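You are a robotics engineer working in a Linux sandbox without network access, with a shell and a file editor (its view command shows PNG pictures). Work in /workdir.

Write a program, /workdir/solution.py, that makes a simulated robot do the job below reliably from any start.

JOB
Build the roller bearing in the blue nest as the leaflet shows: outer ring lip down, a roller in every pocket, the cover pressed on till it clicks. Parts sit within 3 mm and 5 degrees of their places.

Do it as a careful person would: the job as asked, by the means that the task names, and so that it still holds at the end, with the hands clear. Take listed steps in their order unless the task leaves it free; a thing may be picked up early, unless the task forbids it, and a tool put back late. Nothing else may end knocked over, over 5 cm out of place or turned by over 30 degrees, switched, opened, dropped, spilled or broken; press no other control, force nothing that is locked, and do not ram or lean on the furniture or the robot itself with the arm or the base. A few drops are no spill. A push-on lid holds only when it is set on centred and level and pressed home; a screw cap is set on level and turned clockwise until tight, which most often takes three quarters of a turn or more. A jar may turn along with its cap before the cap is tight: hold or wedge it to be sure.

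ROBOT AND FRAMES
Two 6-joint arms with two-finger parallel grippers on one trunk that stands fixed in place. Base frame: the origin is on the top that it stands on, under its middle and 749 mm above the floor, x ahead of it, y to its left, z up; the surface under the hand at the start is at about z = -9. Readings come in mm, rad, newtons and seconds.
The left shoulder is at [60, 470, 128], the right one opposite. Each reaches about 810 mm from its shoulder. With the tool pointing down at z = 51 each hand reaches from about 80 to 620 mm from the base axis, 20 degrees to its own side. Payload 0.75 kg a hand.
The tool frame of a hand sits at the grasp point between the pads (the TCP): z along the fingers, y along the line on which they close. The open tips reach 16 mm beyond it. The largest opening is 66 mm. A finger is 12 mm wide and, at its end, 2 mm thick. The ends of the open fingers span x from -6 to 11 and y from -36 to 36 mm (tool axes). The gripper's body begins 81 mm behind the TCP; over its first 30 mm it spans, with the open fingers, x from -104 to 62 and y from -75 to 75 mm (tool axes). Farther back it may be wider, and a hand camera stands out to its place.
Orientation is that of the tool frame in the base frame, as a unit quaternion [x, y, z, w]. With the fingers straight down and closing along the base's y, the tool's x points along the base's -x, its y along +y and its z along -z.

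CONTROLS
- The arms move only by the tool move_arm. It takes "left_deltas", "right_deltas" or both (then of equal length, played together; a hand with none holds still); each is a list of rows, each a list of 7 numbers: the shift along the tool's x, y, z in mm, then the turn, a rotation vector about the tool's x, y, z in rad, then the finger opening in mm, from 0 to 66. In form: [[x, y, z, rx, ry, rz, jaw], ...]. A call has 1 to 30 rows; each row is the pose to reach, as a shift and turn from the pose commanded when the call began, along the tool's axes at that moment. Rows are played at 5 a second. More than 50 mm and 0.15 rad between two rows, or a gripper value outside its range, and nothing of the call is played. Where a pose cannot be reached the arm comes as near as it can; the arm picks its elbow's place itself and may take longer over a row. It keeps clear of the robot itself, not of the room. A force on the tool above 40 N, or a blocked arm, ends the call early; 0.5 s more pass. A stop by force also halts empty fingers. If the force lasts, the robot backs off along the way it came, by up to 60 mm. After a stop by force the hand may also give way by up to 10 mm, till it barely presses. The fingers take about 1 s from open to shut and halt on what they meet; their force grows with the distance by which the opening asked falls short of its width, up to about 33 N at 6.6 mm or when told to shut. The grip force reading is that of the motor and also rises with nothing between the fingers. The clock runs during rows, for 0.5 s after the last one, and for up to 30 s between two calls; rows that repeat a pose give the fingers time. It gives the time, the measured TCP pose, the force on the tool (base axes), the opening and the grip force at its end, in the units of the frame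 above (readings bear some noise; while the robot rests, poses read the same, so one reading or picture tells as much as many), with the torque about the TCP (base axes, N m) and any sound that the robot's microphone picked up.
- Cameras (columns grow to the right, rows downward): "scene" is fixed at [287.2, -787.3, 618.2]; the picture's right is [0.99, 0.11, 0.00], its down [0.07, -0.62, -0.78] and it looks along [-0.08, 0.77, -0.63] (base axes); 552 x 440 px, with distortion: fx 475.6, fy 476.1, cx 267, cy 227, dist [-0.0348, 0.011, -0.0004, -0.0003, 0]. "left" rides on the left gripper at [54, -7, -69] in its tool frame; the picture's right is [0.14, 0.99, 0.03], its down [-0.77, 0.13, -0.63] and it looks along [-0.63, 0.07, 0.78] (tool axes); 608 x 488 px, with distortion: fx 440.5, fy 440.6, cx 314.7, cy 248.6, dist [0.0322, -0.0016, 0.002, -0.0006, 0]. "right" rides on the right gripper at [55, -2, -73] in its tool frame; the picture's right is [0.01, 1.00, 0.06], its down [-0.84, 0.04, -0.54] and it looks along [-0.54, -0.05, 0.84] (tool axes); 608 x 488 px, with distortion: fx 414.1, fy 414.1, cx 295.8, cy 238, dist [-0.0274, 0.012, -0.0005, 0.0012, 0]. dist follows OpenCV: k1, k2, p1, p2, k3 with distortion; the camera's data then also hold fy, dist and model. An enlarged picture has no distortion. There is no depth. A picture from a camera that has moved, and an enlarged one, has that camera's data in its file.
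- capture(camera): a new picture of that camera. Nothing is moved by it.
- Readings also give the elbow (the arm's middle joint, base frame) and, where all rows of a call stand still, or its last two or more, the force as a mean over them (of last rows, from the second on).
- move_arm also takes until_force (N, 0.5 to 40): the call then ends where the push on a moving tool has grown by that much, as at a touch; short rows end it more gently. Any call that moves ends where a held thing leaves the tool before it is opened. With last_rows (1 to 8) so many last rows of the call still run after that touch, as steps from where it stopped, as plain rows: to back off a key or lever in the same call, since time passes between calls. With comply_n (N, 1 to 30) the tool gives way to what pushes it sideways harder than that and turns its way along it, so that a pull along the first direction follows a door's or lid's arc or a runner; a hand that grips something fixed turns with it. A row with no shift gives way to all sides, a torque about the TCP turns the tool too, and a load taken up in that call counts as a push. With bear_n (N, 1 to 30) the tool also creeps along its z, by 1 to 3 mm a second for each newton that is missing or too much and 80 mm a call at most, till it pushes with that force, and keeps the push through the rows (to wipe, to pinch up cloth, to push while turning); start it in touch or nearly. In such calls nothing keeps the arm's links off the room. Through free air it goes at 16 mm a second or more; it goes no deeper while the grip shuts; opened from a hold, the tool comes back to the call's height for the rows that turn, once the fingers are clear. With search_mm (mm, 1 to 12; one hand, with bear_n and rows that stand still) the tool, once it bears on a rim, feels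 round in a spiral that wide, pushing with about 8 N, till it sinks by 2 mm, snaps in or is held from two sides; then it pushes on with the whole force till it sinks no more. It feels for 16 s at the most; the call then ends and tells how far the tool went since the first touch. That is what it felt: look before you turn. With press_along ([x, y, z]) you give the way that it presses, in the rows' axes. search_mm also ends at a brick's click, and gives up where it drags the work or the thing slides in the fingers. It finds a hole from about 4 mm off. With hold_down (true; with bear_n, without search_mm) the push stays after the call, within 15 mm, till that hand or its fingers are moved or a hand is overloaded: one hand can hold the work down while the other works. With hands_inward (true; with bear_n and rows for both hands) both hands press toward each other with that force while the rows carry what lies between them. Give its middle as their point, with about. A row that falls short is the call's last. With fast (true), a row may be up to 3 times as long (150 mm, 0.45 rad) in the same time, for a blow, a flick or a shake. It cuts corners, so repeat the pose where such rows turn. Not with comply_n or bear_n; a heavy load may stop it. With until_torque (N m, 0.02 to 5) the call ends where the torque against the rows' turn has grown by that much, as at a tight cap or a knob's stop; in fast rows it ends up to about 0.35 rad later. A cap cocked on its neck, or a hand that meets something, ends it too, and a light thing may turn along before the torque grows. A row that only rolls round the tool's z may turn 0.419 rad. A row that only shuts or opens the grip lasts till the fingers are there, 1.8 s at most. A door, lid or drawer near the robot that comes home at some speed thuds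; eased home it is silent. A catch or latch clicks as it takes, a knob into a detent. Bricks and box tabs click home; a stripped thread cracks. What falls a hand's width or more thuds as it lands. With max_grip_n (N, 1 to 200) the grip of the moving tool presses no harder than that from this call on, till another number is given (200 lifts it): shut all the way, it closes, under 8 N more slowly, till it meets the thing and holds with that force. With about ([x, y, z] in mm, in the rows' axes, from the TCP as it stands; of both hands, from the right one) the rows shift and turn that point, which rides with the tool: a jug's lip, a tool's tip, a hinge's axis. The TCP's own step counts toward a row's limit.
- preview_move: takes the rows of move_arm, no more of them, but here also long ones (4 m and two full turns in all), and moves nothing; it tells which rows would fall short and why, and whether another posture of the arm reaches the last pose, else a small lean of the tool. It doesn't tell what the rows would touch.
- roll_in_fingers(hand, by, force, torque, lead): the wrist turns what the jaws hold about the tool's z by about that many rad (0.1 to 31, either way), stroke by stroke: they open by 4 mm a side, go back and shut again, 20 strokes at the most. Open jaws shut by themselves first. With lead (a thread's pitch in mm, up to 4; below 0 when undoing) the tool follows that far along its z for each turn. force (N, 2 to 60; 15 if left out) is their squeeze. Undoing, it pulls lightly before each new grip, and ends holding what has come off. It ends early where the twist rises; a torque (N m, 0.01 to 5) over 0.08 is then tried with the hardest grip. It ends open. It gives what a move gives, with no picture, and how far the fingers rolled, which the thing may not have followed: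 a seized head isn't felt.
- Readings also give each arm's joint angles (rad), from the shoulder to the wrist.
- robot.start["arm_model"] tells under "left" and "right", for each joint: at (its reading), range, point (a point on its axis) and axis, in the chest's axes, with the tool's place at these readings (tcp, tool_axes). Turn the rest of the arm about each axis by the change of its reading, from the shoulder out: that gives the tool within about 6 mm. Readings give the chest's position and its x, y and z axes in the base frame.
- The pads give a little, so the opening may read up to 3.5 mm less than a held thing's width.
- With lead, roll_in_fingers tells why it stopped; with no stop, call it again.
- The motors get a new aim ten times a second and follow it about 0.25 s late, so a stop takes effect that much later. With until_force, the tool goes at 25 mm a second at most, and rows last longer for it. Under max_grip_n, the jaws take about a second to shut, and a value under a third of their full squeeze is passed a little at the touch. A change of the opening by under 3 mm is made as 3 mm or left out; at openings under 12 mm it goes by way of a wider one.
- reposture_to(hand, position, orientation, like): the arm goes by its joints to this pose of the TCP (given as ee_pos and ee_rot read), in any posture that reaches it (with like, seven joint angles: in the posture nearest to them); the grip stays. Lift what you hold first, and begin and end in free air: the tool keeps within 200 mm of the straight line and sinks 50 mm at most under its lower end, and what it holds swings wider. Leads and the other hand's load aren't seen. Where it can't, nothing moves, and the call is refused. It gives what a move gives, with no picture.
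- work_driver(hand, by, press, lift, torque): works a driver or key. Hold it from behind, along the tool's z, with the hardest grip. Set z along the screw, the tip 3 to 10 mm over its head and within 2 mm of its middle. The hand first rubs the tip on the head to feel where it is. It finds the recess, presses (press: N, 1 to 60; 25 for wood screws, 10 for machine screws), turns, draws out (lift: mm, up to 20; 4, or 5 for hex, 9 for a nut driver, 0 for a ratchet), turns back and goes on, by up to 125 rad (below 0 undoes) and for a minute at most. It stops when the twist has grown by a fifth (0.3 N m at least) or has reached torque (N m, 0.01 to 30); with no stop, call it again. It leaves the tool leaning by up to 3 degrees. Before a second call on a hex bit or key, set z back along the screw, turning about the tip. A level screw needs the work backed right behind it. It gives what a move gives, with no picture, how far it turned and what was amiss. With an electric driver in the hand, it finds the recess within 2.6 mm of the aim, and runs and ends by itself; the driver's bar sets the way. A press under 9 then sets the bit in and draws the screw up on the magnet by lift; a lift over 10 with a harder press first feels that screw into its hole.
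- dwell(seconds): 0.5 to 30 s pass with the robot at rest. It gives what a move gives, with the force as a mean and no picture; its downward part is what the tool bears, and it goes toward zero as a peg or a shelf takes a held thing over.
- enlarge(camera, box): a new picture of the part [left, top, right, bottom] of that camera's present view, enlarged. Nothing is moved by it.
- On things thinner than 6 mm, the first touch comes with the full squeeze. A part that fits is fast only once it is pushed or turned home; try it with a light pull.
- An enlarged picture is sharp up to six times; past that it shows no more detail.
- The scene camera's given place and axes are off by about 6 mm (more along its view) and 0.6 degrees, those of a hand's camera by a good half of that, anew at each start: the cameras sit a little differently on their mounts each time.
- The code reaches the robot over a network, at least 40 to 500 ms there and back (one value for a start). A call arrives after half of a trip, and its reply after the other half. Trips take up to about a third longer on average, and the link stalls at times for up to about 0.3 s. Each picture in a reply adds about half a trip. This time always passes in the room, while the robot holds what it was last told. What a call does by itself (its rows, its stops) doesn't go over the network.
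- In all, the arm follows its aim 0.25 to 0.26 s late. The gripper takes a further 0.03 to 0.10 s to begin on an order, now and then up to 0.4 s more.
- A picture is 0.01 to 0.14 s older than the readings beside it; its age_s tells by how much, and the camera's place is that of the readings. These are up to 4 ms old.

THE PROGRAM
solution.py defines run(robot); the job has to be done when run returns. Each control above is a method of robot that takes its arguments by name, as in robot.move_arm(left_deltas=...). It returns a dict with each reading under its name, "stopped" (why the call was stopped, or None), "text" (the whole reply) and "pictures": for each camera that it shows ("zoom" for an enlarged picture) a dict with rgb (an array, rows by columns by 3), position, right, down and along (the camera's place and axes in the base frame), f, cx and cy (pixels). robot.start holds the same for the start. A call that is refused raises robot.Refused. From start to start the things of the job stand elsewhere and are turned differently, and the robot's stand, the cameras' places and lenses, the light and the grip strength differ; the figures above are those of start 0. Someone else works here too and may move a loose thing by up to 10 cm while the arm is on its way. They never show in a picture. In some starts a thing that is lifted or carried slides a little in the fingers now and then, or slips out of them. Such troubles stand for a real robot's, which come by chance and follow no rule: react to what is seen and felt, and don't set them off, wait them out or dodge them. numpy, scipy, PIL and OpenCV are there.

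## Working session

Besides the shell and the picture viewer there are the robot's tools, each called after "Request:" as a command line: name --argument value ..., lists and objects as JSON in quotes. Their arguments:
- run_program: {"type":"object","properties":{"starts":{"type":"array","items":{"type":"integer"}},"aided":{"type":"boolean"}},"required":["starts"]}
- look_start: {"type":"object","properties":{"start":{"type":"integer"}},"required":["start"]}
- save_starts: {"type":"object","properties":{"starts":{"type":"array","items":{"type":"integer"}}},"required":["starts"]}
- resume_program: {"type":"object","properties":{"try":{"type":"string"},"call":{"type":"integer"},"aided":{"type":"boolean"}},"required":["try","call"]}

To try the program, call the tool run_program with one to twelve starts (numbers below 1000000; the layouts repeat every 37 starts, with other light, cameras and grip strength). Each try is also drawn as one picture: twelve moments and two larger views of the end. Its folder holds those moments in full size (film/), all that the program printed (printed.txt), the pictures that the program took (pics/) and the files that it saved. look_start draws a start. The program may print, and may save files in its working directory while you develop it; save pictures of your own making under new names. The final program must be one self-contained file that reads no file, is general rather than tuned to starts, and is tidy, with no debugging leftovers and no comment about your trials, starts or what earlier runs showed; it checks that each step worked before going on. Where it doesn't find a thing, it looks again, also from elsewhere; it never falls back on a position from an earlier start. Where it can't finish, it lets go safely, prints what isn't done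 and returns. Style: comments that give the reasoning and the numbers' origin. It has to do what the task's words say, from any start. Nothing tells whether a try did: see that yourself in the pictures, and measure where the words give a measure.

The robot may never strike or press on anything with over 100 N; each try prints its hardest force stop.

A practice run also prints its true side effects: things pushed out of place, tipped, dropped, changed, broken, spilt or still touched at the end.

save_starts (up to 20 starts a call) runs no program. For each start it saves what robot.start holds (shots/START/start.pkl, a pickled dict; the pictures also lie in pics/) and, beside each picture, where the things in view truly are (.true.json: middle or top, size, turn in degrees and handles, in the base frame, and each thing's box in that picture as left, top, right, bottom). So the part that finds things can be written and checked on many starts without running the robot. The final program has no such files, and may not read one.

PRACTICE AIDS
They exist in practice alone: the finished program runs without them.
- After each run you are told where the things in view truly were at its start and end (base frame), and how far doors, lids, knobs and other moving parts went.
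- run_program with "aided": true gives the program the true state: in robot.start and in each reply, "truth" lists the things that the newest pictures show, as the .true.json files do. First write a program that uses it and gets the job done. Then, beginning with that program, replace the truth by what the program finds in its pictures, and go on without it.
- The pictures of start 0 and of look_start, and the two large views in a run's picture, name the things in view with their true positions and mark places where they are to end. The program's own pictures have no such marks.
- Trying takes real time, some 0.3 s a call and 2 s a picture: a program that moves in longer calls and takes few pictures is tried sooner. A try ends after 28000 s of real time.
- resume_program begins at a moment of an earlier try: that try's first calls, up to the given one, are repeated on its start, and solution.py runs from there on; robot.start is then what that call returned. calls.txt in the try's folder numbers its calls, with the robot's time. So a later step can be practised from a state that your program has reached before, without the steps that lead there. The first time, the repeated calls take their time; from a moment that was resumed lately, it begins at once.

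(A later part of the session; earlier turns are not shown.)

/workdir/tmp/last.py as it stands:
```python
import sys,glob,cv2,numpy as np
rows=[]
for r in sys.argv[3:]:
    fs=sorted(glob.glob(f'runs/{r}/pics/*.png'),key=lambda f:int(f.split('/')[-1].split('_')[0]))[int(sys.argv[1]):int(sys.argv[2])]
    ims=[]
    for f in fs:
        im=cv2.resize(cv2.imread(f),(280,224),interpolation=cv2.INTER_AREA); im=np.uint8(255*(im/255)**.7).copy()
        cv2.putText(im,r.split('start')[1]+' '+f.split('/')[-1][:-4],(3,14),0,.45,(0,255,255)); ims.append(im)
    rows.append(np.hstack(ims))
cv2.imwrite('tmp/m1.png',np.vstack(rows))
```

View /workdir/tmp/m1.png

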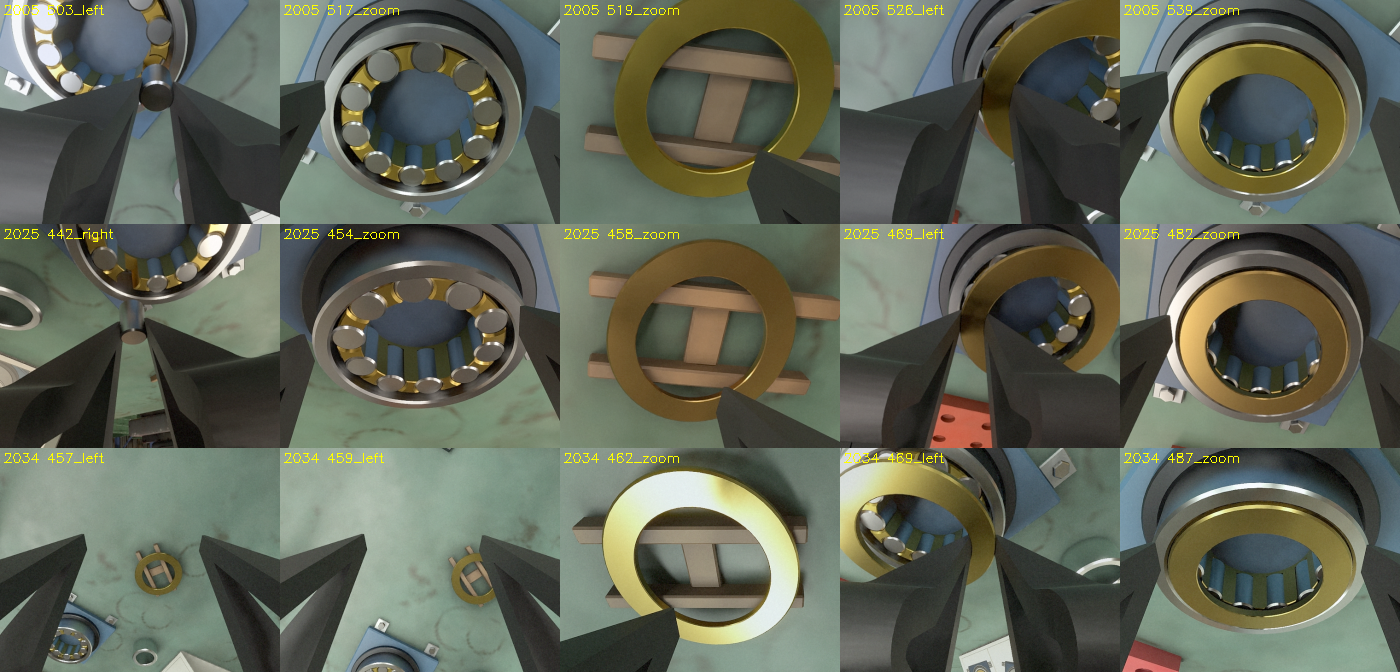

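```bash
cd /workdir && python3 tmp/last.py -16 -12 038_start2034; sed -n 420,436p runs/038_start2034/calls.txt | tr '\n' ';'
```

```text
420 706.1 s move_arm;421 708.0 s move_arm;422 712.5 s move_arm;423 712.7 s capture;424 714.3 s move_arm;425 715.6 s move_arm;426 716.9 s move_arm;427 718.2 s move_arm;428 719.5 s move_arm;429 720.8 s move_arm;430 722.1 s move_arm;431 723.4 s move_arm;432 724.7 s move_arm;433 726.0 s move_arm;434 727.3 s move_arm;435 728.6 s move_arm;436 729.8 s move_arm;
```

View /workdir/tmp/m1.png

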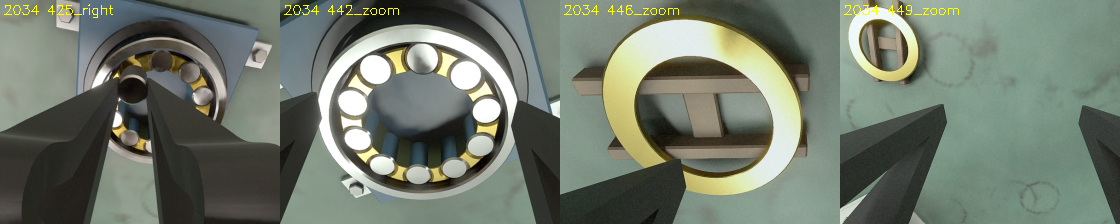

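```bash
cd /workdir && md5sum solution.py && wc -l solution.py src/* && ls && ls runs 2>/dev/null | tail -15; cat tmp/last.py; cat tmp/ver.py
```

```text
026ef7bfc314ce82714a90e17e2c5319  solution.py
  1688 solution.py
   128 src/a_head.py
   252 src/b_arm.py
   169 src/c_view.py
    75 src/d_calib.py
   196 src/e_shapes.py
   259 src/f_bench.py
   149 src/g_plan.py
   484 src/h_job.py
  3400 total
build.sh
dev
pics
runs
shots
solution.py
src
start0
tmp
037_start142
037_start145
037_start146
037_start148
037_start153
038_start2004
038_start2005
038_start2011
038_start2025
038_start2026
038_start2027
038_start2028
038_start2030
038_start2031
038_start2034
import sys,glob,cv2,numpy as np
rows=[]
for r in sys.argv[3:]:
    fs=sorted(glob.glob(f'runs/{r}/pics/*.png'),key=lambda f:int(f.split('/')[-1].split('_')[0]))[int(sys.argv[1]):int(sys.argv[2])]
    ims=[]
    for f in fs:
        im=cv2.resize(cv2.imread(f),(280,224),interpolation=cv2.INTER_AREA); im=np.uint8(255*(im/255)**.7).copy()
        cv2.putText(im,r.split('start')[1]+' '+f.split('/')[-1][:-4],(3,14),0,.45,(0,255,255)); ims.append(im)
    rows.append(np.hstack(ims))
cv2.imwrite('tmp/m1.png',np.vstack(rows))
# for each try: the close-up of the bare outer ring in the nest, and the last one before the cover
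import sys,glob,cv2,json,numpy as np
A,B=[],[]
for d in sorted(glob.glob(f'runs/{sys.argv[1]}_start*'),key=lambda d:int(d.split('start')[1])):
    fs=sorted(glob.glob(d+'/pics/*.png'),key=lambda f:int(f.split('/')[-1].split('_')[0]))[49:]
    def hit(f):
        j=json.load(open(f[:-3]+'json')); h,w=cv2.imread(f).shape[:2]
        r=np.array(j['along'])+(w/2-j['cx'])/j['f']*np.array(j['right'])+(h/2-j['cy'])/j['f']*np.array(j['down']); p=np.array(j['position'])
        return p+r*(35-p[2])/r[2],p[2]
    c,_=hit(fs[-1]); Z=[]
    for f in fs:
        if 'zoom' in f:
            p,z=hit(f)
            if np.linalg.norm(p-c)<15 and z<215: Z.append(f)
    def cover(f):
        im=cv2.imread(f).astype(float); return np.mean((im[...,2]>1.7*im[...,0])&(im[...,1]>.6*im[...,2])&(im[...,1]>40))
    cs=[cover(f) for f in Z]; k=max(i for i,c_ in enumerate(cs) if c_<.62*cs[-1])
    for L,f in((A,Z[0]),(B,Z[k])):
        im=cv2.resize(cv2.imread(f),(300,240),interpolation=cv2.INTER_AREA); im=np.uint8(255*(im/255)**.7).copy()
        cv2.putText(im,d.split('start')[1],(3,14),0,.5,(0,255,255)); L.append(im)
ims=A+B; n=len(A)//2
cv2.imwrite('tmp/m1.png',np.vstack([np.hstack(ims[i:i+n]) for i in range(0,len(ims),n)]))
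```

```bash
cd /workdir && cat src/h_job.py
```

```text
# ---------------------------------------------------------------- the job

# Poses as Arm.over takes them. The survey covers each arm's side of the bench from above the
# leaflet's reach; the turned looks at its end tell the wrist's errors from the camera's.
HOME = (230, 10, 250)
SURVEY = ([(200, b, 240, 0, -30) for b in (-15, 25, 65, 105, 140)]
          + [(270, b, 240, 0, -10) for b in (115, 88, 62, 36, 10, -15)]
          + [(350, -5, 240), (360, 15, 240), (390, 35, 240), (380, 55, 240, 0, -5), (380, 75, 240, 0, -5),
             (460, 65, 240), (460, 48, 240, 0, 5), (440, 60, 180, 70, -10), (380, 50, 160, 140),
             (380, 60, 150, 0, 15), (420, 65, 180, -70, -10), (400, 55, 160, -140)])
# Poses to choose from for later looks, once it is known what stands in the way.
LOOKOUTS = [(radius, bearing, 210, 0, lean) for bearing in range(-20, 145, 10)
            for radius in (200, 260, 320, 380, 440, 490) for lean in (-30, -12, 5)
            if radius * np.sin(np.radians(bearing)) > -70]


class Job:
    """The steps of the assembly, each with its check."""

    def __init__(self, robot):
        self.arms = [Arm(robot, hand) for hand in ("left", "right")]
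        self.arm, self.bench = self.arms[0], None
        # A step also fails where a call is refused, or its reckoning has no data to go on.
        self.faults = Trouble, robot.Refused, ValueError, IndexError
        # Whether the last part is stuck above its seat, and how many grips in a row have failed.
        self.jammed, self.misled = False, 0
        # How much each arm's lookouts are still worth: less with each use.
        self.unused = np.ones(2 * len(LOOKOUTS))

    # ------------------------------------------------------------ getting about

    def use(self, arm):
        """One arm works at a time; the other waits at its own side."""
        if arm is not self.arm:
            self.go_home()
            self.arm = arm
        return arm

    def go_home(self):
        self.travel(self.arm.over(*HOME))

    def travel(self, goal):
        """Swings to the goal, by way of a higher pose nearer the shoulder if something is in the
        way. The joints' friction can read as a force and stop it; then it goes on more slowly."""
        arm = self.arm

        def room(way):
            return min(12, *(min(hand_clearance(p, (0, arm.jaw), self.bench.obstacles(p[:3, 3], 250)))
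                             - 50 * np.isinf(arm.strain(p)) for p in way[:-1])) if self.bench else 12

        for speed in (150, 80, 40):
            ways = [arm.swing(arm.pose, goal)]
            if room(ways[0]) < 12:
                ends = [arm.side * np.degrees(heading(pose[:3, 3] - arm.shoulder)) for pose in (arm.pose, goal)]
                for z, radius in product((170, 240), (330, 250)):
                    first, second = (arm.over(radius, bearing, z) for bearing in ends)
                    ways.append(arm.swing(arm.pose, first) + arm.swing(first, second) + arm.swing(second, goal))
                ways.sort(key=room, reverse=True)
                note('  way', [room(w) for w in ways])  #DBG
            if arm.move(*ways[0], speed=speed / (1 + arm.load / 4)):
                return
        raise Trouble("the arm's way is blocked")

    def rise(self):
        """Straight up, till the fingertips or what they hold are at the height for travel."""
        arm = self.arm
        up = shifted(arm.pose, UP * max(TRAVEL - carry(arm.pose, arm.point)[2], 0))
        arm.move(up, speed=60)
        arm.settle(up, 6, 5, 3)

    # ------------------------------------------------------------ looking

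    def survey(self, turn):
        """Calibrated views of the whole bench, from the survey's poses swung by so many degrees."""
        views = []
        for self.arm in self.arms:
            self.go_home()
        for self.arm in self.arms:
            for radius, bearing, *rest in SURVEY:
                self.arm.move(self.arm.over(radius, bearing + turn, *rest))
                views.append(self.arm.look())
            self.arm.bench_tint, self.arm.sample = bench_tint(views[-len(SURVEY):]), views[-1]
            self.go_home()
        calibrate(self.arms, views, (24, 12, 4))
        return views

    def get_bearings(self):
        """Maps the bench, and once more from other places if the nest does not show."""
        try:
            self.bench = Bench(self.arms, self.survey(0))
        except Trouble:
            self.bench = Bench(self.arms, self.survey(6))

    def look_round(self, grid, count):
        """Takes stock of the grid from the lookouts that together show it best, preferring
        those that have not been used yet."""
        spots = np.pad(grid.points[::20, ::20].reshape(-1, 2), ((0, 0), (0, 1))) + 20 * UP
        lookouts, sights, eyes = [(arm, arm.over(*pose)) for arm in self.arms for pose in LOOKOUTS], [], []
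        obstacles = self.bench.obstacles(spots[0], np.inf)
        obstacles = obstacles[obstacles[:, 2] > 100]
        for arm, pose in lookouts:
            to_sample = arm.sample.tool @ inverse(pose)
            eyes.append(carry(inverse(to_sample), arm.sample.eye))
            safe = arm.strain(pose) < 3 and min(hand_clearance(pose, (0, OPEN), obstacles)) > 30
            slant = apart(spots, eyes[-1]) / eyes[-1][2]
            sights.append(safe * arm.sample.shows(carry(to_sample, spots)) * np.clip(1.3 - slant, 0, .8))
        need, worth, chosen = np.ones(len(spots)), self.unused.copy(), []
        for _ in range(count):
            chosen.append(np.argmax(worth * (sights @ need)))
            need *= 1 - .7 * sights[chosen[-1]]
            worth *= np.minimum(apart(eyes, eyes[chosen[-1]]) / 90, 1)
        self.unused[chosen] *= .7
        views = []
        for i in sorted(chosen, key=lambda i: (lookouts[i][0] is not self.arm, i)):
            self.use(lookouts[i][0]).jaw = OPEN
            self.travel(lookouts[i][1])
            views.append(self.arm.look(spots))
        self.bench.take_stock(views, grid)

    def find(self, shape):
        """A loose part of that kind. If none is known, or the known ones keep proving false, the
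        nest and then the whole bench are searched."""
        bench = self.bench
        if self.misled > 1:
            bench.parts, self.misled = [p for p in bench.parts if p.support > .55 or p not in bench.loose(shape)], 0
        for grid, count in ((grid_round(bench.nest[:3, 3], 60), 5), (bench.whole, 30)):
            if not bench.loose(shape):
                self.look_round(grid, count)
        if not bench.loose(shape):
            bench.ghosts.clear()
            raise Trouble(f"no loose {shape.name} was found")
        return bench.loose(shape)[0]

    def confirm(self, part):
        """Measures the part from just above it, and makes sure that it is still there."""
        view = self.arm.look(part.points())
        pose, support = best_fit(part.shape, jittered(part.pose), [view], SLIDING)
        note('  see', pose[:3, 3] - part.place, support, doubt(part.shape, pose, [view]))  #DBG
        if support - doubt(part.shape, pose, [view]) < {LYING: .35, ROLLER: .55}.get(part.shape, .65):
            self.bench.ghosts.append(part.place)
            self.bench.parts.remove(part)
            raise Trouble(f"the {part.shape.name} is not where it was seen")
        if part.shape is OUTER: note('  lip', fit(LIP, pose, [view], (1, 1, 1, .001, .001, .001))[1])  #DBG
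        if part.shape is OUTER and fit(LIP, pose, [view], (1, 1, 1, .001, .001, .001))[1] < .45:
            raise Trouble("the outer ring's lip does not show at its foot")
        part.pose = pose if part.shape.period else pose_of(pose[:3, 3], part.pose[:3, :3])

    def check_hold(self, view):
        """Measures the held part in the fingers, where it may have slid and turned between the pads."""
        arm, axes = self.arm, view.tool[:3, :3]
        shape = LIFTED if arm.part.shape is ROLLER else arm.part.shape
        pose, support = fit(shape, view.tool @ arm.hold, [view], (.4, .4, .2, .005, .005, .005), axes)
        slides = [view.tool @ pose_of(TIP + [x, 0, z], rot_y(turn)) @ pose_of(-TIP) @ arm.hold
                  for x in (-3, 0, 3) for z in (-3, 0, 3, 6) for turn in (-.12, 0, .12)]
        slid, better = best_fit(shape, slides, [view], (2, .5, 2, .02, .08, .02), axes)
        note('  hold', arm.width, *(x for p, s in ((pose, support), (slid, better)) for x in (step_between(arm.hold, inverse(view.tool) @ p) * [1, 1, 1, 57, 57, 57], s)))  #DBG
        if max(support, better) < .4:
            raise Trouble(f"the {shape.name} is askew in the fingers")
        arm.hold = inverse(view.tool) @ (slid if better > support + .12 else pose)

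    def look_at_bearing(self):
        """A close picture of the bearing, in which its place is measured anew."""
        bench = self.bench
        self.rise()
        # This puts the bearing in the middle of the picture, between the open fingers.
        grips = [Grip(pose_of(OUTER.height * UP, tool_rot(0, lean)) @ pose_of((30, 0, -52)), OPEN) for lean in (0, .3)]
        obstacles = bench.obstacles(bench.nest[:3, 3], 240)
        options = [(awkwardness(arm, tool, (OPEN, OPEN), obstacles) + 10 * (arm is not self.arm)
                    + 3 * np.linalg.norm(step_between(arm.pose, tool)[3:]), arm, tool)
                   for arm in self.arms for grip in grips for tool in (p @ grip.tool for p in alike(OUTER, bench.nest))]
        _, arm, tool = min(options, key=lambda option: option[0])
        self.use(arm).jaw = OPEN
        self.travel(tool)
        view = arm.look(carry(bench.nest, OUTER.points))
        # The cage may have been turned a little.
        turned = [bench.nest @ pose_of(rot=rot_z(yaw)) for yaw in np.radians([0, -3, 3, -6, 6, -9, 9, -12, 12])]
        before = bench.nest  #DBG
        bench.nest = best_fit(bench.assembly(), turned, [view], (1, 1, .02, .001, .001, .03))[0]
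        note('  bearing', step_between(before, bench.nest)[[0, 1, 5]] * [1, 1, 57])  #DBG
        bench.nest = pose_of(bench.nest[:3, 3], rot_z(heading(bench.nest[:3, 0])))
        return view

    def inspect(self, part):
        """Measures a part in the bearing. True if it sits in its seat."""
        bench, shape = self.bench, part.shape
        view = self.look_at_bearing()
        seat = bench.seat_pose(part.seat)
        guesses = [seat @ pose_of(z * UP, rot_z(np.radians(yaw)))
                   for z in range(0, 31, 3) for yaw in range(0, shape.period or 1, 3)]
        spread = (.3, .3, 2, .001, .001, .001) if shape is ROLLER else (2, 2, 2, .03, .03, .1 if shape.period else .001)
        part.pose, support = best_fit(shape, guesses, [view], spread)
        off = part.place - seat[:3, 3]
        note('  inspect', off, np.degrees(lean_of(part.pose)), support)  #DBG
        if shape is ROLLER:
            bench.count_rollers(view)
            if any(p.seat is part.seat for p in bench.fitted):
                return True
        if support - doubt(shape, part.pose, [view]) < .5 or (shape is ROLLER and off[2] < 1.5):
            raise Trouble(f"the {shape.name} is not in its seat")
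        # Half of what the job allows.
        if shape is ROLLER or np.hypot(*off[:2]) > 1.5 or off[2] > 1.5 + (shape is COVER) or lean_of(part.pose) > .03:
            return False
        if shape is CAGE:
            bench.nest[:3, :3] = rot_z(heading(part.pose[:3, 0]))
        bench.fitted = [p for p in bench.fitted if p is not part] + [part]
        return True

    # ------------------------------------------------------------ taking and leaving

    def feel_down(self, start, end, part):
        """Lowers the open fingers round the part, in steps too short to press hard if they land on something."""
        arm, way = self.arm, step_between(start, end)
        for share in np.linspace(0, 1, 2 + int(-way[2] / 9))[1:]:
            step = nudged(start, share * way)
            free = arm.move(step, speed=25, free=False) and arm.miss(step)[2] > -5
            if not free:
                break
        else:
            arm.settle(end, 1, 1.3)
        note('  at grip', -arm.miss(end) * [1, 1, 1, 57, 57, 57])  #DBG
        if not free or np.hypot(*arm.miss(end)[:2]) > 3.5 or arm.miss(end)[2] < -3:
            self.bench.felt += [carry(arm.pose, finger(side, arm.width, [-1])) for side in (-1, 1)]
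            raise Trouble(f"the fingers do not get round the {part.shape.name}")

    def take(self, part, move):
        """Looks at the part closely, grips it as the move has it, and lifts it."""
        self.misled += 1
        if np.isinf(move.cost):
            self.bench.ghosts.append(part.place)
            self.bench.parts.remove(part)
            raise Trouble(f"the {part.shape.name} is out of reach")
        arm, grip, part.pose = self.use(move.arm), move.grip, move.start
        note('TAKE', part.shape.name, part.place, '->', move.goal[:3, 3], arm.hand, move.cost, 'lean', -np.degrees(np.arcsin(grip.tool[2, 0])), *['tip', grip.tool[2, 1], grip.scoop is not None] * (grip.gap < 10), 'roll', [np.degrees(arm.joints_for(p @ grip.tool)[5]).round() for p in (part.pose, move.goal)])  #DBG
        arm.jaw = OPEN
        self.travel(drawn_back(part.pose @ grip.tool))
        self.confirm(part)
        tool = part.pose @ grip.tool
        arm.jaw = min(grip.width + grip.gap, OPEN)
        # The fingers come down along their own plane, from above all that stands round the part.
        way = UP - tool[2, 1] * tool[:3, 1]
        top = min(self.bench.obstacles(part.place, part.shape.radius + 25)[:, 2].max() + 8,
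                  carry(arm.pose, TIP)[2] - 5)
        high, above = (shifted(tool, way / way[2] * (z - carry(tool, TIP)[2])) for z in (carry(arm.pose, TIP)[2], top))
        arm.move(high, above, speed=60)
        arm.settle(above, 1.5, 3)
        self.feel_down(above, tool, part)
        # The closing fingers draw the part to their middle.
        arm.hold = inverse(arm.pose) @ part.pose
        arm.hold[1, 3] = inverse(grip.tool)[1, 3]
        if grip.scoop is not None:
            self.feel_down(tool, part.pose @ grip.scoop, part)
            arm.hold = inverse(grip.scoop) @ pose_of(carry(grip.scoop, TIP) * [0, 1, 0])
        arm.set_jaw(0)
        note('  shut', arm.width - grip.width)  #DBG
        # The pads give, so the opening reads up to 3.5 mm less than the part's width.
        if not -4.5 < arm.width - grip.width < 2:
            raise Trouble(f"the fingers did not close on the {part.shape.name}")
        arm.part, self.misled, self.bench.felt = part, 0, []
        self.bench.parts.remove(part)
        self.rise()

    def let_go(self):
        """Opens the fingers once the arm has stopped bearing the part's weight."""
        arm = self.arm
        heavy, arm.part = arm.part and arm.part.shape is OUTER, None
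        if heavy:
            arm.bear(arm.pose, 0)
        arm.set_jaw(arm.width + GAP_LEAVING + 1)

    def put_down(self, pose):
        """Sets the held part down so, as a loose one."""
        arm, part = self.arm, self.arm.part
        tool = pose @ inverse(arm.hold)
        self.travel(shifted(tool, TRAVEL * UP))
        arm.move(shifted(tool, 6 * UP), speed=50)
        arm.settle(shifted(tool, 6 * UP), 2, 2)
        arm.move(shifted(tool, -UP), speed=15, free=False)
        note('  put down', -arm.miss(tool) * [1, 1, 1, 57, 57, 57])  #DBG
        self.let_go()
        part.pose = pose
        self.bench.parts.append(part)
        self.rise()

    def set_aside(self, part, move):
        """Moves a part to a free spot of the bench, and sees how it has come to rest."""
        self.take(part, move)
        self.put_down(move.goal)
        self.look_round(grid_round(part.place, part.shape.radius + 50), 3)

    # ------------------------------------------------------------ fitting

    def lower(self, tool):
        """Takes the tool down to the pose, in steps too short to press hard. The parts' chamfers
        are too rough to guide them under a plain push, so where one catches it is circled under
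        a light load."""
        # Push and radius for each try. A lag of 2.7 mm is more than the joints' friction accounts for.
        arm, circles = self.arm, [(5, 2.5), (6, 4), (8, 5)]
        while True:
            left = max(arm.pose[2, 3] - 5 - tool[2, 3], 0)
            arm.move(shifted(tool, left * UP), speed=15, free=False)
            note('    lower', left, rot_z(-arm.side * arm.q[0]) @ -arm.miss(tool)[:3], arm.force)  #DBG
            if arm.miss(tool)[2] + left > -2.7:
                if not left:
                    return True
            elif circles:
                arm.bear(at_height(tool, arm.pose[2, 3]), *circles.pop(0))
                note('    circle', -arm.miss(tool)[:3])  #DBG
            else:
                return False

    def set_in(self, goal):
        """Brings the held part to its seat (a pose in the nest's frame), or as near above it as
        the fingers can get, which stay over the outer ring."""
        arm, bench, shape = self.arm, self.bench, self.arm.part.shape
        # The height in the nest at which the part's foot first meets a close fit.
        mouth = {OUTER: NEST.height, ROLLER: CAGE.height, INNER: CAGE.height}.get(shape, OUTER.height)
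        for _ in range(4):
            self.travel(at_height(bench.nest @ goal, TRAVEL) @ inverse(arm.hold))
            view = arm.look()
            self.check_hold(view)
            # The nest is measured in the same picture, so that the arm's errors cancel.
            nest = fit(bench.assembly(), bench.nest, [view], (1, 1, .02, .001, .001, .003))[0]
            note('  nest', step_between(bench.nest, nest)[[0, 1, 5]] * [1, 1, 57])  #DBG
            tool = nest @ goal @ inverse(arm.hold)
            near = shifted(tool, UP * (mouth + 3 - goal[2, 3]))
            tool = shifted(tool, -1.5 * UP) if shape is OUTER else tips_at(tool, nest[2, 3] + OUTER.height + 2)
            near = at_height(near, max(near[2, 3], tool[2, 3] + 1))
            for pose, across in ((shifted(near, 7 * UP), 1.2), (near, .7)):
                arm.move(pose, speed=30)
                arm.settle(pose, across)
                note('    over', rot_z(-arm.side * arm.q[0]) @ -arm.miss(pose)[:3])  #DBG
            if self.lower(tool):
                if shape in (CAGE, COVER):
                    # These drop the last bit unguided.
                    arm.settle(tool, .6, 3)
                    note('    drop', -arm.miss(tool)[:3])  #DBG
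                arm.part.pose = arm.pose @ arm.hold
                return self.let_go()
            self.rise()
        raise Trouble(f"the {shape.name} does not go in")

    def press(self, part, pushes):
        """Presses a part home with the fingertips, evenly on both sides of its bore. The pushes, each
        a force and a radius to circle by, are tried in turn till it is down or clicks."""
        shape, bench = part.shape, self.bench
        jaw = min(shape.bore + shape.radius - 1.5, OPEN) if shape.bore else 4
        obstacles = bench.obstacles(part.place, 240, *bench.fitted)
        grip = Grip(tool_with(shape.height * UP, 0, 0), jaw)
        level = pose_of(part.place, bench.nest[:3, :3])
        (_, pose), arm = min(((best_turn(a, grip, 0, alike(shape, level), obstacles), a) for a in self.arms),
                             key=lambda option: option[0][0])
        self.use(arm).jaw = jaw
        above = shifted(pose @ grip.tool, 6 * UP)
        home = pose_of(bench.seat_pose(part.seat)[:3, 3], pose[:3, :3]) @ grip.tool
        self.travel(shifted(above, 15 * UP))
        arm.move(above, speed=30)
        arm.settle(above, 1)
        arm.move(shifted(above, -7 * UP), speed=15, free=False)
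        for push, circle in pushes:
            done = arm.bear(at_height(home, arm.pose[2, 3]), push, circle)
            note('    press', push, circle, rot_z(-arm.side * arm.q[0]) @ -arm.miss(home)[:3], arm.miss(home)[3:] * 57, rot_z(-arm.side * arm.q[0]) @ arm.force)  #DBG
            if not done or (arm.clicked if shape is COVER else arm.miss(home)[2] > -.7):
                break
        arm.bear(arm.pose, 0)
        self.rise()

    def fit_in(self, shape):
        """One step toward having another part of this kind in the bearing."""
        bench, seats = self.bench, self.bench.free_seats(shape)
        if not seats:
            return
        part = (bench.strays() or [self.find(shape)])[0]
        if part.shape is LYING and shape is ROLLER:
            upright = plan_upright(bench, self.arms, part)
            note('upright costs', upright.cost)  #DBG
            if upright.cost < 20:
                return self.set_aside(part, upright)
        if part.shape is not shape:
            return self.set_aside(part, plan_aside(bench, self.arms, part))
        if self.jammed or min(apart(part.place, bench.seat_pose(seat)[:3, 3]) for seat in seats) > 2:
            move = plan(bench, self.arms, part, grips_of(shape), [(0, turned(bench.seat_pose(seat))) for seat in seats])
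            self.jammed = False
            self.take(part, move)
            self.set_in(inverse(bench.nest) @ move.goal)
        else:
            bench.parts.remove(part)
        part.seat = min(seats, key=lambda seat: apart(part.place, bench.seat_pose(seat)[:3, 3]))
        for presses_left in (3, 2, 1, 0):
            if self.inspect(part):
                return
            if presses_left:
                self.press(part, ((6, 3), (8, 4), (10, 5), (14, 3), (20, 3), (24, 0)))
        self.jammed = True
        raise Trouble(f"the {shape.name} does not sit right")

    @property
    def clicked(self):
        return any(arm.clicked for arm in self.arms)

    def click_cover(self):
        """Presses harder and harder till it clicks: a push fit takes up to 25 N, and the joints'
        friction swallows some of the push."""
        cover = next(p for p in self.bench.fitted if p.shape is COVER)
        if not self.clicked:
            self.press(cover, ((6, 2), (12, 0), (17, 0), (21, 0), (24, 0), (27, 0), (30, 0), (34, 0), (38, 0)))
        if not (self.inspect(cover) and self.clicked):
            raise Trouble("the cover has not clicked home")

    # ------------------------------------------------------------ the whole

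    def free_hand(self):
        """Puts a held part back, or beside the nest if it came from there, and lifts the hand."""
        arm, bench, part = self.arm, self.bench, self.arm.part
        if part:
            self.rise()
            poses = [part.pose]
            if apart(part.place, bench.nest[:3, 3]) < 70:
                poses = [pose for _, spot in parking_spots(bench, self.arms, part)
                         for pose in alike(part.shape, pose_of(spot))]
            grip = Grip(inverse(arm.hold), arm.width)
            self.put_down(best_turn(arm, grip, GAP_LEAVING, poses, bench.obstacles(part.place, 450))[1])
        elif arm.jaw == 0:
            self.let_go()
        self.rise()

    def recover(self):
        """After a step that went wrong: frees the hand and sees how things stand round it."""
        self.free_hand()
        bench, place = self.bench, carry(self.arm.pose, TIP)
        if apart(place, bench.nest[:3, 3]) < 100 and bench.free_seats(COVER) and not bench.free_seats(CAGE):
            if bench.free_seats(ROLLER):
                bench.count_rollers(self.look_at_bearing())
        # This takes in the widest part after it has rolled or been moved by 10 cm.
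        self.look_round(grid_round(place, 165), 6)

    def persist(self, step, *arguments, attempts=12):
        """Repeats a step till it works, with a fresh look before each new attempt."""
        for attempt in range(attempts):
            try:
                if attempt:
                    self.recover()
                return step(*arguments)
            except self.faults as trouble:
                note('TROUBLE', trouble, '' if isinstance(trouble, Trouble) else traceback.format_exc()[-500:])  #DBG
                last = trouble
        raise last

    def build(self):
        self.get_bearings()
        # Rollers that stand on the nest are easily missed, and would be in the outer ring's way.
        self.persist(self.look_round, grid_round(self.bench.nest[:3, 3], 85), 3)
        for shape, seats in SEATS.items():
            if shape is COVER:
                for arm in self.arms:
                    arm.clicked = False
            # A roller may have to be moved aside and stood up first.
            for _ in range(12 + 3 * len(seats)):
                self.persist(self.fit_in, shape)
            if self.bench.free_seats(shape):
                raise Trouble(f"no {shape.name} could be brought to its seat")
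            if shape is COVER:
                self.persist(self.click_cover, attempts=5)
        self.persist(self.go_home)

    def give_up(self, trouble):
        """Lets go, withdraws and tells what is not done."""
        for step in (self.free_hand, self.go_home):
            try:
                step()
            except self.faults as other:
                print("While withdrawing:", other)
        lacking = {s.name: len(self.bench.free_seats(s) if self.bench else SEATS[s]) for s in SEATS}
        undone = [f"{count} x {name}" for name, count in lacking.items() if count]
        print(f"Stopped because {trouble}. Not done: {', '.join(undone + ['the click'] * (not self.clicked))}.")


def run(robot):
    job = Job(robot)
    try:
        job.build()
        print("The bearing is built.")
    except job.faults as trouble:
        job.give_up(trouble)
```

```bash
cd /workdir && cat src/e_shapes.py; cat src/c_view.py; ls runs/038_start2034/pics | tail -60
```

```text
# ---------------------------------------------------------------- the parts' shapes

def rim(radius, z, lean=0, centre=(0, 0, 0)):
    """A round edge as rows of point, direction and the way its face looks: that leans outward
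    from straight up by so many degrees."""
    out = unit(np.linspace(0, 2 * np.pi, int(20 + 2 * radius), endpoint=False))
    lean = np.radians(lean)
    return np.c_[out * radius + z * UP + centre, np.cross(UP, out), out * np.sin(lean) + UP * np.cos(lean)]


def pocket_rims(radius, z):
    """What the cage's posts keep of a round edge about each pocket."""
    rows = np.concatenate([rim(radius, z, 0, centre) for centre in POCKETS])
    return rows[abs(apart(rows, (0, 0)) - 34.5) < 4.8]


def laid(rows, z):
    """Edges turned so that their axis runs along x at the height z."""
    return rows @ np.kron(np.eye(3), rot_y(np.pi / 2).T) + np.r_[z * UP, np.zeros(6)]


class Shape:
    """A part's sizes, its weight (N, by its volume) and its edges about the middle of its foot.
    It looks the same after a turn by period degrees, or after any turn if that is 0."""

    def __init__(self, name, bore, radius, height, weight, rims, period=0):
        self.name, self.weight, self.period = name, weight, period
        self.sizes, self.rows = np.array([bore, radius, height]), np.concatenate(rims)
        self.resize(1.0)

    def resize(self, scale):
        self.scale = scale
        self.bore, self.radius, self.height = self.sizes * scale
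        self.points, self.runs, self.faces = self.rows[:, :3] * scale, self.rows[:, 3:6], self.rows[:, 6:]
        return self


# Sizes in mm, measured in calibrated close pictures and given for an outer ring of 100 mm.
POCKETS = 34.5 * unit(np.radians(np.arange(0, 360, 36)))
NEST = Shape("nest", 50.5, 60, 6, 0, [rim(52.3, 6), rim(58.8, 6), rim(50.5, 4, -45), rim(60, 5, 45),
                                      rim(50.5, 0, -90), rim(60, 0, 90)])
OUTER = Shape("outer ring", 42.5, 50, 31, 5.2,
              [rim(43.7, 31), rim(48.8, 31), rim(42.5, 29.8, -45), rim(50, 29.8, 45)])
LIP = Shape("lip", 40.4, 42.5, 2.3, 0, [rim(41.5, 2.3, -90), rim(40.4, 1.3, -90)])
INNER = Shape("inner ring", 19, 26.5, 31, 2.6,
              [rim(20.2, 31), rim(24.8, 31), rim(19, 29.8, -45), rim(26.5, 29, 45)])
COVER = Shape("cover", 29, 42, 4.4, 1.1, [rim(29.3, 4.3), rim(41.3, 4.4), rim(42, 3.5, 45)])
CAGE = Shape("cage", 29, 40, 26.3, 1.9, [pocket_rims(9.25, 26.3), pocket_rims(8.05, 25.1)], 36)
ROLLER = Shape("roller", 0, 7.7, 23, .3, [rim(6.7, 23), rim(7.7, 22, 45)])
# In the fingers a roller also shows the rim of its foot.
LIFTED = Shape("roller", 0, 7.7, 23, .3, [ROLLER.rows, rim(7.7, 1, 90), rim(7.7, 1, 90)])
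LYING = Shape("lying roller", 0, 11.5, 15.4, .3, [laid(rim(r, s * z, 90 - s * lean), 7.7) for s in (-1, 1)
                                                  for r, z, lean in ((6.7, 11.5, 45), (7.7, 10.5, 90))], 180)
SHAPES = NEST, OUTER, LIP, INNER, COVER, CAGE, ROLLER, LIFTED, LYING
# Where each part's foot sits in the bearing, in the order of the leaflet. The cage's floor is 3.3 thick.
SEATS = {OUTER: [0 * UP], CAGE: [0 * UP], ROLLER: list(POCKETS + 3.3 * UP), COVER: [26.3 * UP], INNER: [0 * UP]}


def outline_map(views, grid, z):
    """The views' edges laid on the level z. Those that truly lie there fall on each other."""
    coarse = Grid(grid.corner, grid.place(grid.shape[::-1]), 4 * grid.cell)
    spots, runs, seen = [], [], 0
    for view in views:
        pixels, along = view.edges
        here = view.cast(pixels, z)
        steep = apart(here, view.eye) < 1.3 * view.eye[2]
        spots.append(here[steep])
        runs.append(doubled((view.cast(pixels + along, z) - here)[steep]))
        seen = seen + view.from_above(view.clear, coarse, z) * view.faces(coarse, 1.3).astype(np.float32)
    seen = cv2.resize(seen, grid.shape[::-1])
    return [blur(m, .8) / (seen + .5) for m in grid.gather(np.concatenate(spots), np.concatenate(runs))]


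def likely_poses(shape, views, grid, feet, count):
    """The count poses on the grid, with the foot at one of the heights, that best suit the edges."""
    reach = int(shape.radius + shape.height)
    stamp = Grid((-reach, -reach), (reach + 1, reach + 1), 1)
    best, poses, which = np.full(grid.shape, -np.inf), [], np.zeros(grid.shape, int)
    for foot in feet:
        maps = outline_map(views, grid, foot + shape.points[:, 2].mean())
        for yaw in range(0, shape.period or 1, shape.period // 12 or 1):
            rest = pose_of(rot=rot_z(np.radians(yaw)))
            wanted = stamp.gather(carry(rest, shape.points), doubled(shape.runs @ rest[:3, :3].T))
            score = sum(cv2.filter2D(m, -1, w, borderType=cv2.BORDER_CONSTANT) for m, w in zip(maps, wanted))
            which[score > best], best = len(poses), np.maximum(best, score)
            poses.append(shifted(rest, foot * UP))
    rows, columns = np.nonzero((best == ndimage.maximum_filter(best, 9)) & (best > 1e-3))
    order = np.argsort(-best[rows, columns])[:count]
    return [shifted(poses[which[r, c]], np.r_[grid.points[r, c], 0]) for r, c in zip(rows[order], columns[order])]


def best_views(shape, pose, views):
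    """The sharpest of the views that show the shape steeply enough."""
    top = carry(pose, shape.height * UP)
    if len(views) > 1:
        views = [v for v in views if apart(top, v.eye) < 1.3 * v.eye[2]
                 and len(v.match(shape, pose)[0]) > .25 * len(shape.points)]
    return sorted(views, key=lambda v: np.linalg.norm(v.eye - top) / v.focal[0])[:8]


def fit(shape, guess, views, spread, axes=np.eye(3)):
    """The pose near the guess at which the shape lies on the pictures' edges, and the share of
    its points that then do. spread: how far the guess may be off along the axes (mm) and about
    them (rad)."""
    top, views = carry(guess, shape.height * UP), best_views(shape, guess, views)
    prior = np.kron(np.eye(2), axes) / spread
    prior = prior @ prior.T
    pose, hits = guess, [[0]]
    for tolerance in (2, 1.5, 1, .7, .5, .4, .3, .3, .3):
        normal, pull, hits = prior.copy(), prior @ step_between(pose, guess), [np.zeros(10)]
        for view in views:
            points, across, miss = view.match(shape, pose)
            pixels_per_mm = view.focal[0] / np.linalg.norm(view.eye - top)
            slope = np.einsum("ni,nij->nj", across, view.slope(points))
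            rows = np.c_[slope, np.cross(points - pose[:3, 3], slope)]
            weight = np.exp(-np.minimum(.5 * (miss / max(tolerance * pixels_per_mm, .7)) ** 2, 50))
            normal += rows.T @ (rows * weight[:, None])
            pull += rows.T @ (weight * miss)
            hits.append(abs(miss) < max(.45 * pixels_per_mm, 1))
        pose = nudged(pose, np.linalg.solve(normal, pull))
    return pose, np.concatenate(hits).mean()


def best_fit(shape, guesses, *how):
    """The best supported of the fits from several guesses."""
    return max((fit(shape, guess, *how) for guess in guesses), key=lambda found: found[1])


def jittered(pose):
    """The pose and others round it, for a fit that could else stick at the wrong edges."""
    return [pose] + [nudged(pose, np.r_[x, y, 0, 0, 0, yaw])
                     for x in (-1.5, 1.5) for y in (-1.5, 1.5) for yaw in (-.15, 0, .15)]


def fit_leaning(shape, pose, views):
    """Like fit, for a ring that may lean on something. Its many rims make a fit stick, so that is
    begun again and again from round the best pose so far."""
    top, best = pose_of(shape.height * UP), (pose, 0)
    for step in np.random.default_rng(0).normal(0, [3, 3, 3, .08, .08, .1], (32, 6)):
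        found = fit(shape, nudged(best[0] @ top, step) @ inverse(top), views, (3, 3, 3, .1, .1, .1))
        best = max(best, found, key=lambda f: f[1] * (lean_of(f[0]) < .6))
    return best


def doubt(shape, pose, views):
    """What the colours take off the support of parts whose edges are easily mistaken. The cover
    is brass all round. A roller's skin is even, pale steel, and differs from what lies beyond it."""
    if shape is COVER:
        face = carry(pose, rim(35.5, 4.4)[None, :, :3] * shape.scale)
        return max(.6 - np.median([v.tint_at(face) @ [-1, 1, 0] for v in best_views(shape, pose, views)] or 0), 0)
    if shape is LYING:
        crest = [(7.7 * np.sin(a), 7.7 + 7.7 * np.cos(a)) for a in np.linspace(-.5, .5, 5)]
        skin, beyond = (np.array([[(x, y, z) for x in xs] for y, z in crest])
                        for xs in (np.linspace(-9, 9, 13), (-14, 14)))
    elif shape is ROLLER:
        skin, beyond = np.r_[rim(2.5, 23), rim(5, 23)][None, :, :3], rim(10, 23)[None, :, :3]
    else:
        return 0
    traits = []
    for view in best_views(shape, pose, views):
        inside, outside = (view.tint_at(carry(pose, points * shape.scale)) for points in (skin, beyond))
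        usual = np.median(inside, 1, keepdims=True)
        uneven, contrast = (abs(tint - usual).sum(-1).mean(0) for tint in (inside, outside))
        green, yellow, _ = inside.mean((0, 1))
        traits.append([uneven.mean(), np.sort(contrast)[len(contrast) // 5], yellow - green, -2 * green])
    traits = np.median(traits or [np.ones(4)], 0)
    return abs(traits - np.clip(traits, [0, .3, -.05, .12], [.1, np.inf, .35, .6])).sum()


def tint_map(views, grid, z, channel):
    """One of the tints against the bench's on the level z, as most of the views have it; 0 where unseen."""
    # Whole hundredths keep the stack of views small.
    layers, count = np.full((len(views), *grid.shape), 127, np.int8), np.zeros(grid.shape, np.uint8)
    for view, layer in zip(views, layers):
        seen = (view.from_above(view.clear, grid, z) > 0) & view.faces(grid, 1.3)
        tint = view.from_above((tints(view.rgb, .7) - view.arm.bench_tint)[..., channel], grid, z)
        layer[seen], count = np.clip(np.round(100 * tint[seen]), -127, 127), count + seen
    layers.sort(0)
    return np.take_along_axis(layers, count[None] // 2, 0)[0] * np.float32(count > 0) / 100


def likely_patches(image, grid, size, border, yaws, count=1, split=0):
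    """Poses of rectangles of that size (or pairs of them, split mm to either side) in which the
    image most exceeds its value on a border round them, and by how much."""
    reach = np.ceil((np.hypot(*size) / 2 + split + 1.5 * border) / grid.cell) * grid.cell
    stamp = Grid((-reach, -reach), (reach + .1, reach + .1), grid.cell)
    best, which = np.full_like(image, -np.inf), np.zeros_like(image)
    for yaw in yaws:
        outside = np.max(abs(abs(stamp.points @ rot_z(yaw)[:2, :2]) - [0, split]) - np.array(size) / 2, -1)
        core, whole = (np.clip(.5 + (margin - outside) / grid.cell, 0, 1) for margin in (0, border))
        score = cv2.filter2D(image, -1, core / core.sum() - (whole - core) / (whole - core).sum())
        which[score > best], best = yaw, np.maximum(best, score)
    peaks = sorted(zip(*np.nonzero(best == ndimage.maximum_filter(best, 9))), key=lambda p: -best[p])
    return [(pose_of((*grid.points[p], 0), rot_z(float(which[p]))), best[p]) for p in peaks[:count]]


# ---------------------------------------------------------------- pictures

def camera_pose(picture):
    u, _, v = np.linalg.svd(np.array([picture["right"], picture["down"], picture["along"]]).T)
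    return pose_of(picture["position"], u @ v)


def tints(rgb, sigma=1.0):
    """Logarithms of green over red, green over blue, and green: the first two ignore shade."""
    log = np.log(blur(rgb.astype(np.float32), sigma) + 6)
    return np.dstack([log[..., 1] - log[..., 0], log[..., 1] - log[..., 2], log[..., 1]])


class View:
    """An undistorted picture of a hand's camera with the joint angles at which it was taken."""

    def __init__(self, arm, picture):
        self.arm, self.width = arm, arm.width
        self.focal = np.array([picture["f"], picture.get("fy", picture["f"])])
        self.centre = np.array([picture["cx"], picture["cy"]])
        self.lens = np.r_[np.c_[np.diag(self.focal), self.centre], [UP]]
        self.rgb = np.ascontiguousarray(picture["rgb"], np.uint8)
        if "dist" in picture:
            self.rgb = cv2.undistort(self.rgb, self.lens, np.array(picture["dist"], float))
        self.q = arm.backward(camera_pose(picture) @ inverse(arm.mount))
        self.place()

    def place(self):
        self.tool, self.pose = self.arm.tool_at(self.q), self.arm.camera_at(self.q)
        self.eye, self.axes = self.pose[:3, 3], self.pose[:3, :3]

    def project(self, points):
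        local = (points - self.eye) @ self.axes
        return local[..., :2] / np.maximum(local[..., 2:], 1e-3) * self.focal + self.centre

    def cast(self, pixels, z=0.0):
        """Where the pixels' rays meet the level z."""
        flat = (np.asarray(pixels, float) - self.centre) / self.focal
        rays = flat @ self.axes[:, :2].T + self.axes[:, 2]
        return self.eye + rays * (z - self.eye[2]) / rays[..., 2:]

    def slope(self, points):
        """How the points' pixels change as the points move: (n, 2, 3)."""
        local = (points - self.eye) @ self.axes
        flat = local[:, :2] / local[:, 2:]
        return ((self.axes.T[:2] - flat[:, :, None] * self.axes[:, 2])
                * self.focal[:, None] / local[:, 2, None, None])

    def from_above(self, image, grid, z=0.0):
        """The image as it would lie on the level z, over the grid's cells."""
        to_rays = np.c_[np.eye(3, 2) * grid.cell, np.r_[grid.corner, z] - self.eye]
        return cv2.warpPerspective(image, self.lens @ self.axes.T @ to_rays, grid.shape[::-1],
                                   flags=cv2.WARP_INVERSE_MAP | cv2.INTER_LINEAR)

    def faces(self, grid, slant):
        """Cells in front of the camera and no farther off than slant times its height."""
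        return ((apart(grid.points, self.eye) < slant * self.eye[2])
                & ((grid.points - self.eye[:2]) @ self.axes[:2, 2] > self.eye[2] * self.axes[2, 2]))

    @cached_property
    def clear(self):
        """1 where neither a finger nor the picture's border is in the way."""
        clear = np.zeros(self.rgb.shape[:2], np.uint8)
        clear[8:-8, 8:-8] = 1
        for side in (-1, 1):
            corners = self.project(carry(self.tool, finger(side, self.width, (0, 70))))
            cv2.fillConvexPoly(clear, cv2.convexHull(np.round(corners).astype(np.int32)), 0)
        return cv2.erode(clear, np.ones((7, 7)), iterations=int(round(self.focal[0] / 420)))

    @cached_property
    def bare(self):
        """1 where the bare bench shows, its brown stains included, well away from any edge."""
        tint = tints(self.rgb, 1.5) - self.arm.bench_tint
        steep = np.hypot(*np.gradient(tint[..., 2]))
        bare = ((tint[..., 0] > -.42) & (tint[..., 0] < .25) & (blur(tint[..., 0], 8) > -.22)
                & (abs(tint[..., 1]) < .16) & (abs(tint[..., 2]) < .55) & (steep < .05))
        return cv2.erode(np.uint8(bare), np.ones((7, 7)), borderValue=0)

    def shows(self, points):
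        return ndimage.map_coordinates(self.clear, self.project(points).T[::-1], order=0) > 0

    def tint_at(self, points):
        """Colour against the bench's at rows of points."""
        pixels = np.float32(self.project(points))
        rgb = np.mean([cv2.remap(self.rgb, pixels[..., 0] + x, pixels[..., 1] + y, cv2.INTER_LINEAR)
                       for x in (-.6, .6) for y in (-.6, .6)], 0)
        return tints(rgb, .1) - self.arm.bench_tint

    @cached_property
    def edges(self):
        """The picture's edge points, to a fraction of a pixel, and their directions."""
        log = np.log(blur(self.rgb.astype(np.float32), .8) + 25)
        slope = (cv2.Scharr(log, -1, 1, 0) + 1j * cv2.Scharr(log, -1, 0, 1)) / 32
        # Squaring lets the colours add up whichever of them rises or falls.
        slope = np.sqrt(np.mean(slope ** 2, 2))
        steep = abs(slope)
        rows, columns = np.nonzero((steep > max(.012, 3 * np.median(steep))) & (self.clear > 0))
        at = steep[rows, columns]
        across = slope[rows, columns] / at
        before, after = (ndimage.map_coordinates(steep, [rows + s * across.imag, columns + s * across.real], order=1)
                         for s in (-1, 1))
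        crest = (at > before) & (at >= after)
        spots = columns + 1j * rows + across * vertex(before, at, after)
        # One more, off the picture, so that even bare bench has a nearest edge.
        spots, across = np.r_[spots[crest], -50], np.r_[across[crest], 1]
        return np.c_[spots.real, spots.imag], np.c_[-across.imag, across.real]

    @cached_property
    def edge_tree(self):
        return cKDTree(edge_key(*self.edges))

    def match(self, shape, pose):
        """The shape's points that this view should show, the pixel directions across their
        edges, and how many pixels that way the nearest like edge lies."""
        points, axes = carry(pose, shape.points), pose[:3, :3].T
        shown = (np.sum((self.eye - points) * (shape.faces @ axes), 1) > 0) & self.shows(points)
        points = points[shown]
        pixels = self.project(points)
        along = self.project(points + .1 * shape.runs[shown] @ axes) - pixels
        along /= np.linalg.norm(along, axis=1, keepdims=True) + 1e-9
        across = along[:, ::-1] * [1, -1]
        spots, runs = (e[self.edge_tree.query(edge_key(pixels, along))[1]] for e in self.edges)
        like = (abs(np.sum(runs * along, 1)) > .95) & (abs(np.sum((spots - pixels) * along, 1)) < 2.5)
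        return points, across, np.where(like, np.sum((spots - pixels) * across, 1), 1e3)


def doubled(directions):
    """Directions with their angle doubled, so that opposite ones become the same."""
    x, y = directions[:, 0], directions[:, 1]
    return np.c_[x * x - y * y, 2 * x * y] / (np.hypot(x, y)[:, None] + 1e-9)


def edge_key(pixels, directions):
    return np.c_[pixels, 5 * doubled(directions)]


class Grid:
    """Square cells on the bench; columns run along x, rows along y."""

    def __init__(self, low, high, cell):
        self.corner, self.cell = np.array(low[:2], float), cell
        self.points = np.stack(np.meshgrid(np.arange(low[0], high[0], cell),
                                           np.arange(low[1], high[1], cell)), -1)
        self.shape = self.points.shape[:2]

    def place(self, columns_rows):
        return self.corner + np.asarray(columns_rows) * self.cell

    def margin(self, place):
        """How far inside the grid the place is."""
        return min(*(place[:2] - self.corner), *(self.points[-1, -1] - place[:2]))

    def cells(self, points):
        """Rows and columns of the points."""
        return np.moveaxis((np.asarray(points)[..., 1::-1] - self.corner[::-1]) / self.cell, -1, 0)

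    def gather(self, points, values):
        """Each column of the values summed up by the cell in which its point lies."""
        rows, columns = np.round(self.cells(points))
        inside = (rows >= 0) & (rows < self.shape[0]) & (columns >= 0) & (columns < self.shape[1])
        index = (rows * self.shape[1] + columns)[inside].astype(int)
        return [np.bincount(index, v, np.prod(self.shape)).reshape(self.shape).astype(np.float32)
                for v in values[inside].T]


def grid_round(place, reach, cell=1.0):
    return Grid(place[:2] - reach, place[:2] + reach, cell)

332_zoom.json
332_zoom.png
336_zoom.json
336_zoom.png
343_left.json
343_left.png
352_zoom.json
352_zoom.png
356_zoom.json
356_zoom.png
364_right.json
364_right.png
374_zoom.json
374_zoom.png
377_zoom.json
377_zoom.png
384_right.json
384_right.png
395_zoom.json
395_zoom.png
398_zoom.json
398_zoom.png
405_right.json
405_right.png
414_zoom.json
414_zoom.png
416_zoom.json
416_zoom.png
425_right.json
425_right.png
442_zoom.json
442_zoom.png
446_zoom.json
446_zoom.png
449_zoom.json
449_zoom.png
451_left.json
451_left.png
453_left.json
453_left.png
455_left.json
455_left.png
457_left.json
457_left.png
459_left.json
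459_left.png
462_zoom.json
462_zoom.png
469_left.json
469_left.png
487_zoom.json
487_zoom.png
503_zoom.json
503_zoom.png
506_zoom.json
506_zoom.png
516_left.json
516_left.png
531_zoom.json
531_zoom.png
```

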